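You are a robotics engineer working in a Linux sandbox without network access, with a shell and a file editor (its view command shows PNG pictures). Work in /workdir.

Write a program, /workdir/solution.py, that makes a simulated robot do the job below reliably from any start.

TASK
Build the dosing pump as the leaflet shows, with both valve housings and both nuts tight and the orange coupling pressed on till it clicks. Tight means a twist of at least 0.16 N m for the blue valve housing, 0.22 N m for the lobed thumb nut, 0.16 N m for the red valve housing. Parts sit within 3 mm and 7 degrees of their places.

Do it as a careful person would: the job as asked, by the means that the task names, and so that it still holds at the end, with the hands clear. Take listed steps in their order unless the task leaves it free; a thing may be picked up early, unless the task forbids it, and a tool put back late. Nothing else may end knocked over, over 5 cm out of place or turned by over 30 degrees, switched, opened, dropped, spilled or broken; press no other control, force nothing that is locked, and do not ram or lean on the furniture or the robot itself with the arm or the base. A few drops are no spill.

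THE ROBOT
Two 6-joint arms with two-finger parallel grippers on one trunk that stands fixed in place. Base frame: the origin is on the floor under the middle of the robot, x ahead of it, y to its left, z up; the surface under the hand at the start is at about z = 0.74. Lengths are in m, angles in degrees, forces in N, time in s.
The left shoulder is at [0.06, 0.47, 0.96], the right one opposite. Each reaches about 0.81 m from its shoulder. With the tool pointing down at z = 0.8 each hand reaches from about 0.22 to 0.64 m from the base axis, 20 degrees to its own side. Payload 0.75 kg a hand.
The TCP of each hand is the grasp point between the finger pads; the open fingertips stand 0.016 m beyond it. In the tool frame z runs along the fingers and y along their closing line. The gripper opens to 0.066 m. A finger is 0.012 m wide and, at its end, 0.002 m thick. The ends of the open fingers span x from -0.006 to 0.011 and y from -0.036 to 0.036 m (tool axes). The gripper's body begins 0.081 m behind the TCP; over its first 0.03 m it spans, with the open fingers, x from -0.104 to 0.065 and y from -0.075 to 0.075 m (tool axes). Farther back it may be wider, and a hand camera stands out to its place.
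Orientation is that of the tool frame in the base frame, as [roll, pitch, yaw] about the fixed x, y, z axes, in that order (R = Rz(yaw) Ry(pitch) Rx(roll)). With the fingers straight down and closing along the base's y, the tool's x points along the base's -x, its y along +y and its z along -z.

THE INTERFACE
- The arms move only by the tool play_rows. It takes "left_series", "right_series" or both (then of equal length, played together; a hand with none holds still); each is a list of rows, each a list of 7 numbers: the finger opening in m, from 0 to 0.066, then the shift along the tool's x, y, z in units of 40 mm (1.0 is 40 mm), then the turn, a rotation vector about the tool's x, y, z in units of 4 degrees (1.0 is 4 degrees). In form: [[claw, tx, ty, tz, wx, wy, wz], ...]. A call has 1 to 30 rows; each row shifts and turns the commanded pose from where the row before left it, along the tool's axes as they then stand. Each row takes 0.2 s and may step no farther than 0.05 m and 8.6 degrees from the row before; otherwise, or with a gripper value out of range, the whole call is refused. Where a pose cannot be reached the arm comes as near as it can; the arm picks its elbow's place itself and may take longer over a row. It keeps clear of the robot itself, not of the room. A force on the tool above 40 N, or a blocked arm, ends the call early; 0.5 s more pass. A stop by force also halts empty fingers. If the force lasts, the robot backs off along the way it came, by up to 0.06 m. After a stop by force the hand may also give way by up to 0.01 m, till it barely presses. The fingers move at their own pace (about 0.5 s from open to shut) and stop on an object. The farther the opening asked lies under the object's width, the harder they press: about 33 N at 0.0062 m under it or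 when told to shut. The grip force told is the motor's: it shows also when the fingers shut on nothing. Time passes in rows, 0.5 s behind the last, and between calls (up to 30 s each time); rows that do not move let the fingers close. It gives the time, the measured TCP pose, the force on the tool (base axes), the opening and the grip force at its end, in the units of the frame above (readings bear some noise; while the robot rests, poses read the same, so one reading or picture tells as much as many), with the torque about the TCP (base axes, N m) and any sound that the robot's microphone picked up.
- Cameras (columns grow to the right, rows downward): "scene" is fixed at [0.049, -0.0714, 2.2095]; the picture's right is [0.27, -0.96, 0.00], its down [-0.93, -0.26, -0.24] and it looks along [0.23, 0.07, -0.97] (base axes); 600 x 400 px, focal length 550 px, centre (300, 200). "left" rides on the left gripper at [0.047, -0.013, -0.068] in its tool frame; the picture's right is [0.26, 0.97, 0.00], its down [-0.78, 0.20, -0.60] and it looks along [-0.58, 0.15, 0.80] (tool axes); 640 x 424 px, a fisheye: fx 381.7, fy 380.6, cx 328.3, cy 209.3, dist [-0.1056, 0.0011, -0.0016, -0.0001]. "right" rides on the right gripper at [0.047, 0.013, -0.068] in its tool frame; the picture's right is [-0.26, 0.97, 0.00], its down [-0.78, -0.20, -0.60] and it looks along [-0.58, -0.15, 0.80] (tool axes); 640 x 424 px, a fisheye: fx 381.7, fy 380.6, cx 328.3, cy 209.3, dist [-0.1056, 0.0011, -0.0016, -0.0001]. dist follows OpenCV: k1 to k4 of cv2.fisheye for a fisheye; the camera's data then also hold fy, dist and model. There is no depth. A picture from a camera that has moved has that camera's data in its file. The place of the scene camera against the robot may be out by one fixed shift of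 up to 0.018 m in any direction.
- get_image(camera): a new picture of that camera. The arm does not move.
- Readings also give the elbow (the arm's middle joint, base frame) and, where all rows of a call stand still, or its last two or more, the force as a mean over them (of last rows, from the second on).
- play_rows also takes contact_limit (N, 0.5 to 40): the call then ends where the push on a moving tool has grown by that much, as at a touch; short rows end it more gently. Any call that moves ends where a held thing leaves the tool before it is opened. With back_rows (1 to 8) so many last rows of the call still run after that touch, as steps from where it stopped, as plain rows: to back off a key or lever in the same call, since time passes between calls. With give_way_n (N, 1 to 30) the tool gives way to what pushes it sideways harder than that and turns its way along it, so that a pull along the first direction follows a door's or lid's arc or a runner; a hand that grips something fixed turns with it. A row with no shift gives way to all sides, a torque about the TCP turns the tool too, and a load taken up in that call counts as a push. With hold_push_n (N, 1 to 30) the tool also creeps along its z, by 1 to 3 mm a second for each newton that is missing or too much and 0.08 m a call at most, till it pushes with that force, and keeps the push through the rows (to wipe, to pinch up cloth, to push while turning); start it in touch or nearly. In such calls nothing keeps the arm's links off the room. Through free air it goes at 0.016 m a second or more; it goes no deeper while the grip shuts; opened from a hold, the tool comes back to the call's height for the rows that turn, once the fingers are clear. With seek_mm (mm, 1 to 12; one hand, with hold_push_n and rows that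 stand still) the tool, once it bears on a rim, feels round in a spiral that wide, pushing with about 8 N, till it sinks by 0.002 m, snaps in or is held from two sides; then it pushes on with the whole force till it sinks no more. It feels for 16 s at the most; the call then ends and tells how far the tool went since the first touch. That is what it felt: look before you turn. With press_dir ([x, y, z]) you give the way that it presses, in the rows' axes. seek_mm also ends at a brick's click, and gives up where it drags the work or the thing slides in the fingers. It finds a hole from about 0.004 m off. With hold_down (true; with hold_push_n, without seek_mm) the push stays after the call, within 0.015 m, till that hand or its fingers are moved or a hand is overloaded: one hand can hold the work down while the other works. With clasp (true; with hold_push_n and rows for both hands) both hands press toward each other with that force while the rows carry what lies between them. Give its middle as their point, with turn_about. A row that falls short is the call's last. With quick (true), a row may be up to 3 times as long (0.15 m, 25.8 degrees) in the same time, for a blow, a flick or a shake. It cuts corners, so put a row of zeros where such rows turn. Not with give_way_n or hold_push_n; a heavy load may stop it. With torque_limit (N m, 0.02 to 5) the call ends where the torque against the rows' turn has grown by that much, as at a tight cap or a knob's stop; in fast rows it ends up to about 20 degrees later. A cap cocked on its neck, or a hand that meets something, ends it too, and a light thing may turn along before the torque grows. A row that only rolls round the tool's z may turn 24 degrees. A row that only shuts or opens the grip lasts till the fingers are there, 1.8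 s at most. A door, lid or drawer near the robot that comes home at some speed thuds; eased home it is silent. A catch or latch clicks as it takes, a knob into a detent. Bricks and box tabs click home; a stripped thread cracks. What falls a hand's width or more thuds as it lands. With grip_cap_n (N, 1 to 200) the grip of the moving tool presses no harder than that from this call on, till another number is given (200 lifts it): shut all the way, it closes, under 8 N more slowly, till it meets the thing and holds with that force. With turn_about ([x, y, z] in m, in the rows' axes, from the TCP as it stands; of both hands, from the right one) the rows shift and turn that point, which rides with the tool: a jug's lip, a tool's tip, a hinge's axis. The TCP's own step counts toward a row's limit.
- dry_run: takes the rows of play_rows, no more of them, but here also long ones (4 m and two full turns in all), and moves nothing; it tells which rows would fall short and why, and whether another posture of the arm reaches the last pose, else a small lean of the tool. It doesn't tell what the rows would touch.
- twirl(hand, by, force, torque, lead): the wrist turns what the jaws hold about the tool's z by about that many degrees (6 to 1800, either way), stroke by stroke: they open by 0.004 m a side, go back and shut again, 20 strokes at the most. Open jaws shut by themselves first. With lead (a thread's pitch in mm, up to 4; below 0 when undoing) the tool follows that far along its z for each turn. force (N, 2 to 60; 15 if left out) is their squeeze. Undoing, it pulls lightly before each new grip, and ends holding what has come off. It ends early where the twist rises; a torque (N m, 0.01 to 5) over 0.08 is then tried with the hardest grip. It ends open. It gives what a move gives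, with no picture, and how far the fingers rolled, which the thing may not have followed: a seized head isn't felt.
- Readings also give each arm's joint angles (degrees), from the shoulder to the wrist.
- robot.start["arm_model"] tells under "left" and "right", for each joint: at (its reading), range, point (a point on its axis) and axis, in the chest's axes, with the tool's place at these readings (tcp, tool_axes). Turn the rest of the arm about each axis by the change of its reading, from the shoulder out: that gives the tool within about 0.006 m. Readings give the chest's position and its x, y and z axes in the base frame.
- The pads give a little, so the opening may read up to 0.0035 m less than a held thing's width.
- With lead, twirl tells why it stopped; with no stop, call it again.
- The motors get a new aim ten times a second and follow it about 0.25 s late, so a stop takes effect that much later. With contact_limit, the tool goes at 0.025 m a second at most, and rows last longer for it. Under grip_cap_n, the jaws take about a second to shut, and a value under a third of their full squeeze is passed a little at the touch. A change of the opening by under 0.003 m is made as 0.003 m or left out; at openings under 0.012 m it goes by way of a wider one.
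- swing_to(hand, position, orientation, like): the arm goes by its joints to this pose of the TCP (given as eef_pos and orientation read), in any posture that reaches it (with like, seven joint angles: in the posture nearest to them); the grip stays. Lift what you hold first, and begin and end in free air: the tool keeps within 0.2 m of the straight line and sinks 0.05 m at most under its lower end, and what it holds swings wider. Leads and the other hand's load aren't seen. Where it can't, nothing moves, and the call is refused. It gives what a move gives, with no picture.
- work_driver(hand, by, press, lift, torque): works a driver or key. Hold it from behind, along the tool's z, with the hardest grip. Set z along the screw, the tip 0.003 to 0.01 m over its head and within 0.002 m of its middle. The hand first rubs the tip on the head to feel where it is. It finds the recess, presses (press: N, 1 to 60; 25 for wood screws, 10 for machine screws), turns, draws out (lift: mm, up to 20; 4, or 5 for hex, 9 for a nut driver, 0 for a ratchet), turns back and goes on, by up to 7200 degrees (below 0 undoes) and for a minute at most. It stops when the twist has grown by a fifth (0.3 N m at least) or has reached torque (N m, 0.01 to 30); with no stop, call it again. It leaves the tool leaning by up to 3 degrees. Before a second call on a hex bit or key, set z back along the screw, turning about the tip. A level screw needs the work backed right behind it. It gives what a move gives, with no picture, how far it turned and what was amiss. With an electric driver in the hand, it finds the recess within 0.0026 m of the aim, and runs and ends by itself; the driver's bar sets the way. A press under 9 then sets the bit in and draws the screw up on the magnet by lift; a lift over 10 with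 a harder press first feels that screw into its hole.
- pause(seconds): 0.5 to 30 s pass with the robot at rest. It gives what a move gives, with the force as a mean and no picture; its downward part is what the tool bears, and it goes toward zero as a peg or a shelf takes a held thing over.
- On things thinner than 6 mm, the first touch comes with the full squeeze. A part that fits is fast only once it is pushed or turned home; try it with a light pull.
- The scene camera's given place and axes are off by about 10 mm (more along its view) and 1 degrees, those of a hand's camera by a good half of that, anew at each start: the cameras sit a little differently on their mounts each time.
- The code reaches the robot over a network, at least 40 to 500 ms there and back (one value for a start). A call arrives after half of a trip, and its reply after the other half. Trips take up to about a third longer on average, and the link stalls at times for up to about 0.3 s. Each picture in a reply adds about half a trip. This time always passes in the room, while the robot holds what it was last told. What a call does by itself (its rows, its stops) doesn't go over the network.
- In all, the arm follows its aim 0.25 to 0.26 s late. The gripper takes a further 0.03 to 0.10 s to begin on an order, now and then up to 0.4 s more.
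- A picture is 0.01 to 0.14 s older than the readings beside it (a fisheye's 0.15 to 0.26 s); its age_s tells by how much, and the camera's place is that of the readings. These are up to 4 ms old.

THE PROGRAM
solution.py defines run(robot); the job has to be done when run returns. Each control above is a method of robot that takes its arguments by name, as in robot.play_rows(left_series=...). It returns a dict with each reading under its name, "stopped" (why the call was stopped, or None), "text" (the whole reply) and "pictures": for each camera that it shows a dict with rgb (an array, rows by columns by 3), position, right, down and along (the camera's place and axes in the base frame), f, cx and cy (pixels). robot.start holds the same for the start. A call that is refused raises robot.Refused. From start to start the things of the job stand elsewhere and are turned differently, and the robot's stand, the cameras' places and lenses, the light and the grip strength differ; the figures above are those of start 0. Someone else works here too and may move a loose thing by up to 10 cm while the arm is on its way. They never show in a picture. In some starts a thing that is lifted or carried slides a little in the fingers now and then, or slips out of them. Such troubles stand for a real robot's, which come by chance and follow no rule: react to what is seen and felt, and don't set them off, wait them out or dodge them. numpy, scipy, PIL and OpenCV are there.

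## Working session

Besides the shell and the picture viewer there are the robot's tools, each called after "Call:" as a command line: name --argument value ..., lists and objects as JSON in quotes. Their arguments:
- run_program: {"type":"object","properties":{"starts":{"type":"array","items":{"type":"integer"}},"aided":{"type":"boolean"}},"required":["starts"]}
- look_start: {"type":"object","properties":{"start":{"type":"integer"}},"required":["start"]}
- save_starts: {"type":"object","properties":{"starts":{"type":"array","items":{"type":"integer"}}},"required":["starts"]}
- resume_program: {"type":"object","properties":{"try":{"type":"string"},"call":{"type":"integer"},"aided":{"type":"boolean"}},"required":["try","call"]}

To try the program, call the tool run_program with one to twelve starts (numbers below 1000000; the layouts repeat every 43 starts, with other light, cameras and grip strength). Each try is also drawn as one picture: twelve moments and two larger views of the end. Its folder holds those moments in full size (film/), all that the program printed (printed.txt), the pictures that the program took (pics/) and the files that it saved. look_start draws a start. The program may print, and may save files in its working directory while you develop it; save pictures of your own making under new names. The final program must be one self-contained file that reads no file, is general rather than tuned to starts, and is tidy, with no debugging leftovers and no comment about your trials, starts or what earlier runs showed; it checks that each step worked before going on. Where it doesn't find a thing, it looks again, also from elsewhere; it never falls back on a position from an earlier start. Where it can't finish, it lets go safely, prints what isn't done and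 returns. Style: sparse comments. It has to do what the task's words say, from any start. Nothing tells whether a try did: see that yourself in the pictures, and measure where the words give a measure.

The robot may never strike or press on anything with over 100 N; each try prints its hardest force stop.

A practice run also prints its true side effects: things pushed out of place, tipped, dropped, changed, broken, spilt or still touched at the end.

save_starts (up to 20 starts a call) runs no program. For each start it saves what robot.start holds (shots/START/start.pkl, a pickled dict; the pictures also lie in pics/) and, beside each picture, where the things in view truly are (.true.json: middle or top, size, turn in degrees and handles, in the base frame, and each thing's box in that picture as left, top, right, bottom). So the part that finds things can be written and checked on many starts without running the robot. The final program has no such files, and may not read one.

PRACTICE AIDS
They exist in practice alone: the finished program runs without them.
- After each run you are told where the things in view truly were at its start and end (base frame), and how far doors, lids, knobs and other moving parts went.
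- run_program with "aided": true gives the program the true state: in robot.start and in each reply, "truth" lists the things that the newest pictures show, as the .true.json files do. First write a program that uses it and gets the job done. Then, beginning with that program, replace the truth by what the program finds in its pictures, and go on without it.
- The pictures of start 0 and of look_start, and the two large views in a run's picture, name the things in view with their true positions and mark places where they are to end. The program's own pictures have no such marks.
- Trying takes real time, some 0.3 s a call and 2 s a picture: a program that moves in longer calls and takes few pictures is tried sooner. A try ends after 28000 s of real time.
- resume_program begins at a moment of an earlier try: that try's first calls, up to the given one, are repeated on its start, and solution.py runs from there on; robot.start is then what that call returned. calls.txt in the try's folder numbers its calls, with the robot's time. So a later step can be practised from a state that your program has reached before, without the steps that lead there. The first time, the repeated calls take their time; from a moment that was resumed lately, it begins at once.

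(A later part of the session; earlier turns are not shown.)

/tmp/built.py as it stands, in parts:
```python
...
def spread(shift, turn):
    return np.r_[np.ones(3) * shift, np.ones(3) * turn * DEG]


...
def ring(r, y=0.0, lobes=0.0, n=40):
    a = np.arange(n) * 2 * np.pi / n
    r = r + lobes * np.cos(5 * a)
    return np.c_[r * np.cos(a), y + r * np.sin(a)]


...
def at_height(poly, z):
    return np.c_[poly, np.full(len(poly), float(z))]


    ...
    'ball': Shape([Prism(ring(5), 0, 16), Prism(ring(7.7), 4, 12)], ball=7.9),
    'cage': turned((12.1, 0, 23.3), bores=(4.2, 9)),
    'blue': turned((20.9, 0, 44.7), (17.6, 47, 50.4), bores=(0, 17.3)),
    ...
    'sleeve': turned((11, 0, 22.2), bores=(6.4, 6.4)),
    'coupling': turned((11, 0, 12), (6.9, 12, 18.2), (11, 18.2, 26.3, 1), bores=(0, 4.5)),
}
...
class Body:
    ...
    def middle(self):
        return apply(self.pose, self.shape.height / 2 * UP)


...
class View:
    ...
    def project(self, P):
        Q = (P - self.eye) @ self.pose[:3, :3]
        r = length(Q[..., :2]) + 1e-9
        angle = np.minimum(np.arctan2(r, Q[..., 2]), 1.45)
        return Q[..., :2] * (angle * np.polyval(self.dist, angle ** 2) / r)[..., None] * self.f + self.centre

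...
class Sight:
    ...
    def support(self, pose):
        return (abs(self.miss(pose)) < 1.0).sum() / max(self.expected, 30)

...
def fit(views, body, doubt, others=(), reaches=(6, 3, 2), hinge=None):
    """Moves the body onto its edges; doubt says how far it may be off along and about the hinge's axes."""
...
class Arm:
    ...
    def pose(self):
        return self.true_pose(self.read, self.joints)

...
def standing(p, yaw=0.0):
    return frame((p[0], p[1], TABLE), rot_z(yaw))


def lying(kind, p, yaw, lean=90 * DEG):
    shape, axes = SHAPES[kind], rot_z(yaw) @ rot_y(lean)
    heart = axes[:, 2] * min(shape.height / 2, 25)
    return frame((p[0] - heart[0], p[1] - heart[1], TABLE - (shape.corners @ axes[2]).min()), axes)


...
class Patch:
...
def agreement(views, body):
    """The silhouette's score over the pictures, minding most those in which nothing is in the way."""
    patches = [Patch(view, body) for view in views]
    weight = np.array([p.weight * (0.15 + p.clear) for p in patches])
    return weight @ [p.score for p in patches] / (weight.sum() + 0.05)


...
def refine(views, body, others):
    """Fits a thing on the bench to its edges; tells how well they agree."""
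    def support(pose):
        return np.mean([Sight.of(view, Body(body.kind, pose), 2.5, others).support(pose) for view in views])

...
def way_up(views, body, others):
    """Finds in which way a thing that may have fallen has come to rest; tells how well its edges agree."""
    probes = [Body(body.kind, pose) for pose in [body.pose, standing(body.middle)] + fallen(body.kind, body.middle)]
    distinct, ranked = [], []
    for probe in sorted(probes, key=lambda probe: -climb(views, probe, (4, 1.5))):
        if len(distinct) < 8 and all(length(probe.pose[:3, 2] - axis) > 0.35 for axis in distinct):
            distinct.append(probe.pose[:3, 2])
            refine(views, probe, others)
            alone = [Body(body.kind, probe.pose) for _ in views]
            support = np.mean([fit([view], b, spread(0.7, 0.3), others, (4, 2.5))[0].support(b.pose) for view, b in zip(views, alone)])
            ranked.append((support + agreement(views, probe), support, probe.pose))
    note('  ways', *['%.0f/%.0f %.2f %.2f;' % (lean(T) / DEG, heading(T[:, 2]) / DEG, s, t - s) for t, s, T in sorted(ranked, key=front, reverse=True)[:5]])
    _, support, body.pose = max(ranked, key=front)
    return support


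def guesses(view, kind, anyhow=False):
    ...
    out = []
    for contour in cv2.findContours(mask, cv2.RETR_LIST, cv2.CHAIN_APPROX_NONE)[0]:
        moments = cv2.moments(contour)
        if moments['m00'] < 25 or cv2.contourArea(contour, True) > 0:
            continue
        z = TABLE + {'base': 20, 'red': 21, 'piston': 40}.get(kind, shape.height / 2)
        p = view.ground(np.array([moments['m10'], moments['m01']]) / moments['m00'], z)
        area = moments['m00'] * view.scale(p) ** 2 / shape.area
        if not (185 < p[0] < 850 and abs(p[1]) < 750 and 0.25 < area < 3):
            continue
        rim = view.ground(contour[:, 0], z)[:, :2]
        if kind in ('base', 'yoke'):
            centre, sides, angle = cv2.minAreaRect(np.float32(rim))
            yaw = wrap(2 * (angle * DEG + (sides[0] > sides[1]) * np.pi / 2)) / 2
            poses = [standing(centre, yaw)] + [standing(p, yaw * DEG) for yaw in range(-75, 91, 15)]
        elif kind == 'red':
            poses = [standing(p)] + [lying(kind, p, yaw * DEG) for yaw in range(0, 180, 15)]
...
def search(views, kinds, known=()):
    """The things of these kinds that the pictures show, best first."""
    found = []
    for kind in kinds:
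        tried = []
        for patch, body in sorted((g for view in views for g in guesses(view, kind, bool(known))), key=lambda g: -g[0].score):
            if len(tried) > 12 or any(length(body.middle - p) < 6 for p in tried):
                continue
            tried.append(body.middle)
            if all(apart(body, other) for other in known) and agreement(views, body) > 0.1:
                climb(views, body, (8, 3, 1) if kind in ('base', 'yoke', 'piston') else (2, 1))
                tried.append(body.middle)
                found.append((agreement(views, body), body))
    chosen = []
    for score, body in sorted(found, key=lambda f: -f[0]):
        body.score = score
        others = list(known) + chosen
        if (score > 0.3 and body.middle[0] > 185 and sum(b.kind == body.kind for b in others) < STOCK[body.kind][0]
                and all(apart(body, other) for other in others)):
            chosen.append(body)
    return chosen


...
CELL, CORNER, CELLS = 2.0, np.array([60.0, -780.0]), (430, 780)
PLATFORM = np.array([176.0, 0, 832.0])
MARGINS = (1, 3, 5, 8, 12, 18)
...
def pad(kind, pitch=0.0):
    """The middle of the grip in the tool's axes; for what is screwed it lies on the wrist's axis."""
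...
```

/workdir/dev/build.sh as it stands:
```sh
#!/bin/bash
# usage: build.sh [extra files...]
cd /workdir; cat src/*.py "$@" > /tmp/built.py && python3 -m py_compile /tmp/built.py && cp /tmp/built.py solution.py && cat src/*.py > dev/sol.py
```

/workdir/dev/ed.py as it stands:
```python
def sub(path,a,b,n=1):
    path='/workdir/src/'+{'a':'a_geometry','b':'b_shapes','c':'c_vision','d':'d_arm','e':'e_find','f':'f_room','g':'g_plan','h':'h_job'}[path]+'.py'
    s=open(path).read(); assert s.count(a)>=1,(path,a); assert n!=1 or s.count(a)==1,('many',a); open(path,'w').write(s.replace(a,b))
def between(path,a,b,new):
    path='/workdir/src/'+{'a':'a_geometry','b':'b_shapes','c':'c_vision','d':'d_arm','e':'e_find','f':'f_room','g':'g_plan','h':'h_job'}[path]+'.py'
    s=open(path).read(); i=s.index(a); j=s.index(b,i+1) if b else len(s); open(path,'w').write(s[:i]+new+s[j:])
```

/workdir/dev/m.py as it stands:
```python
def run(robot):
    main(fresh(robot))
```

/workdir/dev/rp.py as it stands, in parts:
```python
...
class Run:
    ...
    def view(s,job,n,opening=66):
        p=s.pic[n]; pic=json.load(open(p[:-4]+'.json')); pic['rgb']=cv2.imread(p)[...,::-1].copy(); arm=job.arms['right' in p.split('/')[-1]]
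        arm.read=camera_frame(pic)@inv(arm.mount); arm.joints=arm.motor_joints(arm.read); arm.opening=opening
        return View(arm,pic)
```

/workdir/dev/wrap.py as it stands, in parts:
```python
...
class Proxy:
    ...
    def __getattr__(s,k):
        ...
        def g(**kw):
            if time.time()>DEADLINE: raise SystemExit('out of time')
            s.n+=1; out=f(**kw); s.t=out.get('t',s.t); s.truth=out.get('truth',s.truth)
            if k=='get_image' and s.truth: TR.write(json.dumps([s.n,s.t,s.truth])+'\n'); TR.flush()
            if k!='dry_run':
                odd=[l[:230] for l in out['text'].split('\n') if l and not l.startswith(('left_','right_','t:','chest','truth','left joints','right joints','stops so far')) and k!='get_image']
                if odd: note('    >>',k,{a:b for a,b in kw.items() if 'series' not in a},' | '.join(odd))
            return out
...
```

Call:
run_program --starts '[43]' --aided true

```text
start 43: the program ran to its end; ended at 141 s after 485 calls; force stops 0; side effects: none; picture: runs/045_start43/film.png
truly, at the start (base frame, m): valve seat middle [0.314, -0.034, 0.75], turned -112.0 degrees; valve ball middle [0.625, 0.315, 0.748], turned -26.0 degrees; ball cage middle [0.251, -0.158, 0.751], turned 132.0 degrees; brass spacer middle [0.586, -0.173, 0.745], turned 118.0 degrees; valve seat middle [0.463, 0.46, 0.75], turned 104.0 degrees; valve ball middle [0.328, -0.109, 0.748], turned 100.0 degrees; ball cage middle [0.594, 0.192, 0.751], turned -46.0 degrees; brass spacer middle [0.267, -0.231, 0.745], turned -31.0 degrees; barrel seal middle [0.598, 0.082, 0.744], turned -137.0 degrees; pump barrel middle [0.355, 0.393, 0.777], turned -92.0 degrees; pump piston middle [0.57, -0.07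, 0.805], turned 78.0 degrees; rod gland middle [0.466, -0.273, 0.757], turned 128.0 degrees; pump yoke middle [0.287, -0.443, 0.745], turned 44.0 degrees; stroke sleeve middle [0.399, -0.301, 0.751], turned 3.0 degrees; blue valve housing middle [0.427, 0.316, 0.765], turned 36.0 degrees; lobed thumb nut middle [0.438, -0.411, 0.752], turned 111.0 degrees
truly, at the end (base frame, m): valve seat middle [0.314, -0.034, 0.75], turned -112.0 degrees; valve ball middle [0.625, 0.315, 0.748], turned -26.0 degrees; ball cage middle [0.251, -0.158, 0.751], turned 132.0 degrees; brass spacer middle [0.586, -0.173, 0.745], turned 118.0 degrees; valve seat middle [0.463, 0.46, 0.75], turned 104.0 degrees; valve ball middle [0.328, -0.109, 0.748], turned 100.0 degrees; ball cage middle [0.594, 0.192, 0.751], turned -46.0 degrees; brass spacer middle [0.267, -0.231, 0.745], turned -31.0 degrees; barrel seal middle [0.598, 0.082, 0.744], turned -137.0 degrees; pump barrel middle [0.355, 0.393, 0.777], turned -92.0 degrees; pump piston middle [0.57, -0.07, 0.805], turned 78.0 degrees; rod gland middle [0.466, -0.273, 0.757], turned 128.0 degrees; pump yoke middle [0.287, -0.443, 0.745], turned 44.0 degrees; stroke sleeve middle [0.399, -0.301, 0.751], turned 3.0 degrees; blue valve housing middle [0.427, 0.316, 0.765], turned 36.0 degrees; lobed thumb nut middle [0.438, -0.411, 0.752], turned 111.0 degrees
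```

```bash
cd /workdir; cat runs/045*/log.txt | cut -c1-300
```

```text
   0 START clock 17:42:30
   2 side 0 760:247(172,871) 790:233(158,901) 820:222(147,931) 850:208(133,961) 880:104(29,991) 920:104(29,1031)
   2 side 100 760:251(176,871) 790:237(162,901) 820:226(151,931) 850:211(136,961) 880:104(29,991) 920:104(29,1031)
   2 side 200 760:251(176,871) 790:237(162,901) 820:226(151,931) 850:211(136,961) 880:104(29,991) 920:104(29,1031)
   2 side 300 760:251(176,871) 790:237(162,901) 820:226(151,931) 850:211(136,961) 880:104(29,991) 920:104(29,1031)
   2 side -100 -- -- -- -- -- --
   2 sidelean 0 760:280(162,951) 790:269(151,981) 820:240(122,1011) 850:211(94,1041) 880:104(-14,1071) 920:104(-14,1111)
   2 sidelean 100 760:280(162,951) 790:272(155,981) 820:244(126,1011) 850:215(97,1041) 880:104(-14,1071) 920:104(-14,1111)
   2 sidelean 200 760:280(162,951) 790:272(155,981) 820:240(122,1011) 850:215(97,1041) 880:104(-14,1071) 920:104(-14,1111)
   2 sidelean 300 760:280(162,951) 790:269(151,981) 820:244(126,1011) 850:211(94,1041) 880:104(-14,1071) 920:104(-14,1111)
   2 sidelean -100 -- -- -- -- -- --
   2 in 0 -- -- 820:190(166,913) 850:161(138,943) 880:104(80,973) --
   2 in 100 760:186(163,853) 790:193(170,883) 820:193(170,913) 850:183(159,943) 880:104(80,973) 920:104(80,1013)
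   2 in 200 760:186(163,853) 790:193(170,883) 820:193(170,913) 850:186(163,943) 880:104(80,973) 920:104(80,1013)
   2 in 300 760:186(163,853) 790:193(170,883) 820:193(170,913) 850:183(159,943) 880:104(80,973) 920:104(80,1013)
   2 in -100 -- -- -- -- -- --
```

```bash
cd /workdir/dev; cat > t_way.py <<'E'
from rp import *
import re
CASES=[('45',152,'coupling',(330,-464),180),('45',395,'seat',(391,111),90),('45',500,'cage',(505,197),180),('45',515,'seat',(450,426),0),
('48',468,'coupling',(493,-386),0),('50',73,'coupling',(474,-156),0),('50',254,'cage',(442,-10),90),('50',338,'seat',(438,120),0),('54',104,'seat',(582,351),90),
('54',209,'cage',(237,314),90),('56',509,'seat',(333,-259),180),('50',102,'nut',(661,-313),180),('56',479,'nut',(291,-139),180),('56',400,'blue',(485,131),180),('48',265,'gland',(386,-266),180),('56',542,'red',(486,253),90)]
def views_of(s,n):
    r=Run('043_start'+s); job=r.job(n); ks=[k for k in sorted(r.pic) if k<=n][-3:]
    return job,[r.view(job,k) for k in ks]
if __name__=='__main__':
    rows=[]
    for s,n,kind,p,ln in CASES[:12]:
        job,vs=views_of(s,n); row=[]
        for v in vs[:3]:
            c=np.int32(v.project(np.r_[p,752.])); im=np.pad(v.rgb,((60,60),(60,60),(0,0)))[c[1]+10:c[1]+110,c[0]+10:c[0]+110]
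            row.append(cv2.resize(im[::-1,::-1,::-1],None,fx=2,fy=2,interpolation=cv2.INTER_CUBIC))
        rows.append(np.hstack(row))
    cv2.imwrite('/tmp/a.png',np.vstack([np.hstack(rows[i:i+3]) for i in range(0,12,3)]))
E
python3 t_way.py
```

```text
(no output)
```

View /tmp/a.png

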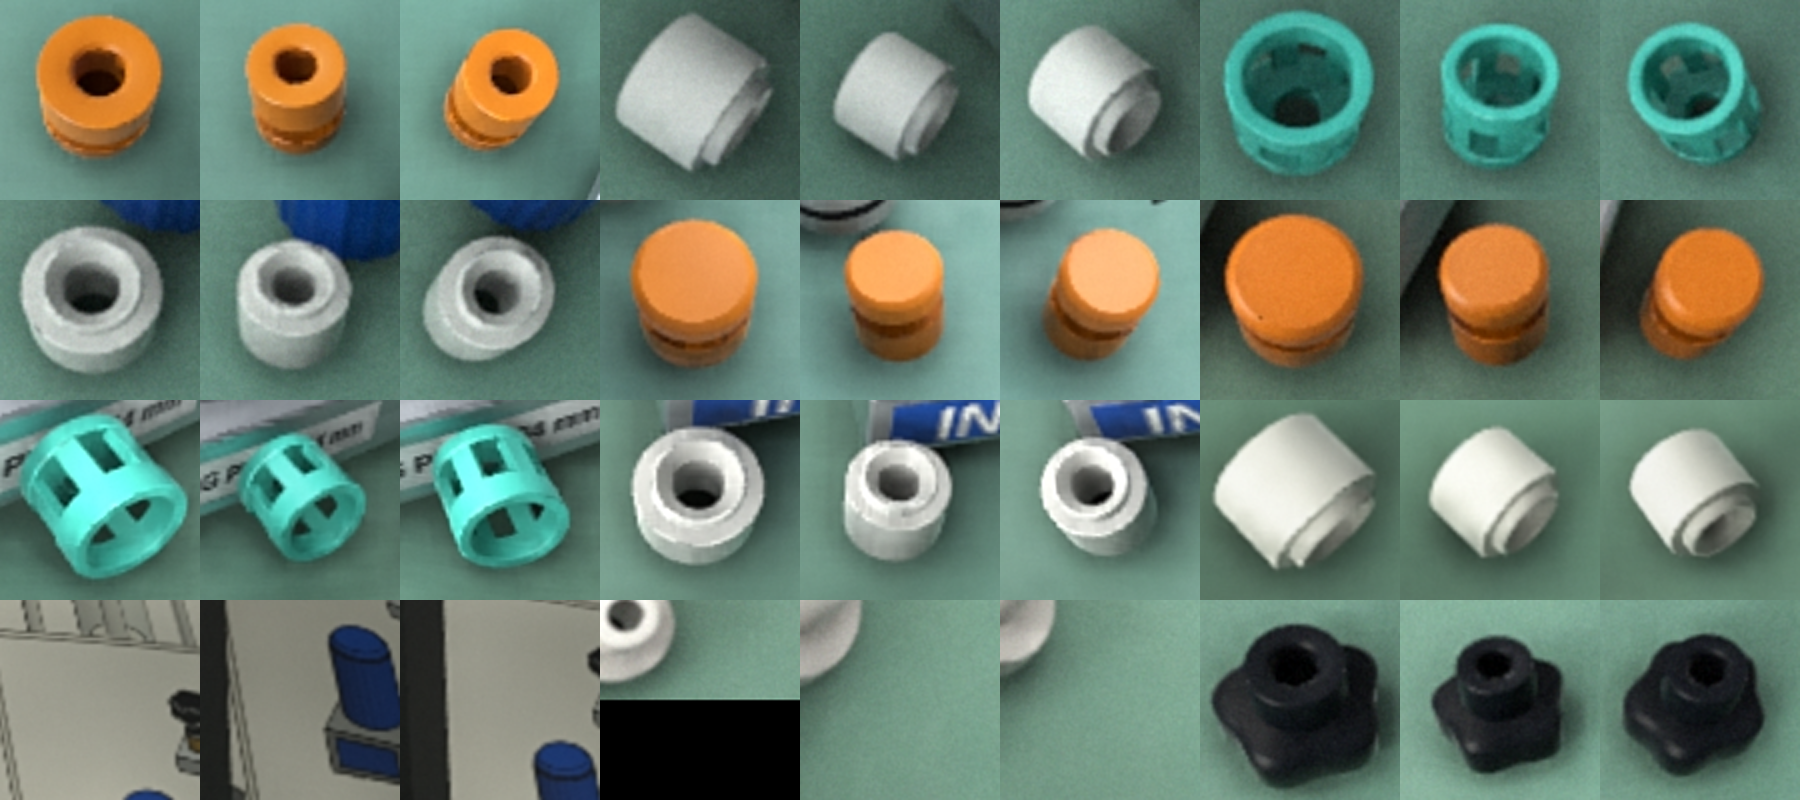

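```bash
cd /workdir/dev; cat > e_tmp.py <<'E'
from ed import *
sub('b',"bores=(4.2, 9))","bores=(4.2, 9.7))")
sub('b',"(11, 18.2, 26.3, 1), bores=(0, 4.5))","(11, 18.2, 26.3, 1), bores=(0, 4.9))")
sub('f',"PLATFORM = np.array([176.0, 0, 832.0])","PLATFORM = np.array([174.0, 0, 865.0])")
sub('e',"""            ranked.append((support + agreement(views, probe), support, probe.pose))
""","""            # The few edges of an upturned seat fit an upright one too.
            handicap = (0.4 if body.kind == 'seat' else 0.05) * (probe.pose[2, 2] < -0.9)
            ranked.append((support + agreement(views, probe) - handicap, support, probe.pose))
""")
sub('e',"185 < p[0] < 850","172 < p[0] < 850")
sub('e',"body.middle[0] > 185","body.middle[0] > (172 if known else 185)")
E
python3 e_tmp.py; sed -i "s/if k=='get_image' and s.truth: TR/if k=='get_image': TR/" wrap.py; ./build.sh dev/wrap.py dev/m.py
cat > t_tmp.py <<'E'
from t_way import *
sol.note=print
for s,n,kind,p,ln in CASES:
    if s in('54','56'): continue
    job,vs=views_of(s,n); print(kind,ln,end=' '); b=Body(kind,standing(p)); way_up(vs,b,[job.base])
E
python3 t_tmp.py
```

```text
coupling 180   ways 180/-89 0.67 0.82; 0/13 0.50 0.87; 90/-19 0.19 0.69; 90/159 0.18 0.69;
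seat 90   ways 90/-161 0.69 0.91; 90/17 0.41 0.81; 90/113 0.33 0.86; 90/-60 0.34 0.82; 0/52 0.31 0.75;
cage 180   ways 0/-130 0.66 0.90; 180/115 0.64 0.85; 90/-23 0.38 0.78; 90/158 0.36 0.78; 90/-95 0.32 0.62;
seat 0   ways 0/-92 0.71 0.85; 180/57 0.91 0.45; 90/-16 0.40 0.78; 90/167 0.39 0.79; 90/145 0.29 0.78;
coupling 0   ways 0/102 0.69 0.71; 180/72 0.60 0.67; 90/-67 0.27 0.59; 90/116 0.20 0.59;
coupling 0   ways 0/14 0.64 0.81; 180/-38 0.56 0.76; 90/-155 0.29 0.60; 90/28 0.21 0.62; 90/105 0.23 0.48;
cage 90   ways 90/170 0.77 0.70; 90/-10 0.73 0.70; 0/-57 0.41 0.47; 90/-102 0.30 0.53; 90/78 0.28 0.54;
seat 0   ways 0/28 0.68 0.74; 180/7 0.91 0.37; 90/-19 0.44 0.67; 90/176 0.37 0.69; 90/83 0.38 0.61;
nut 180   ways 180/51 0.56 0.84; 0/123 0.37 0.75; 64/175 0.34 0.76; 64/-113 0.32 0.77; 90/178 0.31 0.75;
gland 180   ways 180/44 0.75 0.78; 118/40 0.30 0.67; 118/-5 0.24 0.61; 90/-127 0.27 0.54; 118/92 0.24 0.57;
```

```bash
cd /workdir/dev; cat > t_tmp.py <<'E'
from t_way import *
for s,n,kind,p,rs in (('45',500,'cage',(505,197),np.arange(8,10,.3)),('45',152,'coupling',(330,-464),np.arange(4,5.6,.25))):
    job,vs=views_of(s,n); b=Body(kind,lying(kind,p,0,np.pi)); refine(vs,b,[]); out=[]
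    for r in rs:
        sh=copy(b.shape); sh.marks=[at_height(ring(r),0)]; al=[Body(kind,b.pose,sh) for v in vs]
        out.append((round(r,2),round(np.mean([fit([v],x,spread(.7,.3),(),(4,2.5))[0].support(x.pose) for v,x in zip(vs,al)]),2)))
    print(kind,*[f'{a}:{b}' for a,b in out])
E
python3 t_tmp.py
```

```text
cage 8.0:0.57 8.3:0.59 8.6:0.63 8.9:0.73 9.2:0.75 9.5:0.69 9.8:0.62
coupling 4.0:0.67 4.25:0.63 4.5:0.66 4.75:0.68 5.0:0.65 5.25:0.66 5.5:0.64
```

```bash
cd /workdir/dev; cat > e_tmp.py <<'E'
from ed import *
sub('b',"bores=(4.2, 9.7))","bores=(4.2, 9.1))")
sub('b',"bores=(0, 4.9))","bores=(0, 4.7))")
sub('e',"(0.4 if body.kind == 'seat' else 0.05) * (probe.pose[2, 2] < -0.9)","0.4 * (body.kind == 'seat' and probe.pose[2, 2] < -0.9)")
E
python3 e_tmp.py; echo $(( $(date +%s)+170*60 )) > deadline; ./build.sh dev/wrap.py dev/m.py; (timeout 500 python3 kin.py 0 1 3 5 6 7 & timeout 500 python3 kin.py 9 10 11 12 13 15; wait) | cut -c1-200
```

```text
0 [429. -53.] 35s 1 yokeR5/-7:n0
9 [ 476. -200.] 38s 2 blueL13/43:40 blueL13/43:40 yokeR6/0:n0
1 [524.   6.] 43s 4 pistonL5/36:n0 glandR10/43:n29 yokeR12/43:n0 yokeR12/43:n100 couplingR7/29:n95
10 [486. -98.] 51s 4 cageL15/50:n51 yokeR6/7:n0
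3 [478.   3.] 38s 2 pistonR5/29:n84 glandR9/36:n92 yokeR10/29:n0
11 [429.  48.] 58s 6 :DRAG[-20.   0.] pistonR5/29:n92 yokeR10/29:n0 nutL3/0:n104 nutL3/0:n108
5 [483. -51.] 40s 2 yokeR7/22:n0 nutR3/7:n72 nutR3/7:n72 nutR11/22:n51 nutR11/22:n99 nutR11/22:n44 nutR11/22:n100 nutR11/22:n98 couplingR11/47:n74 couplingR11/47:n0
12 [ 432. -104.] 34s 1 yokeR4/7:n0
6 [427. -51.] 40s 3 yokeR5/7:n0 nutR5/22:n63
13 [428.  -6.] 44s 3 yokeR7/14:n0 couplingR9/36:n30
7 [486.  -4.] 53s 3 :DRAG[-25. -25.] :DRAG[-35.   0.] yokeR9/22:n0
15 [437. -48.] 42s 3 yokeR5/7:n0 nutL5/22:n76
```

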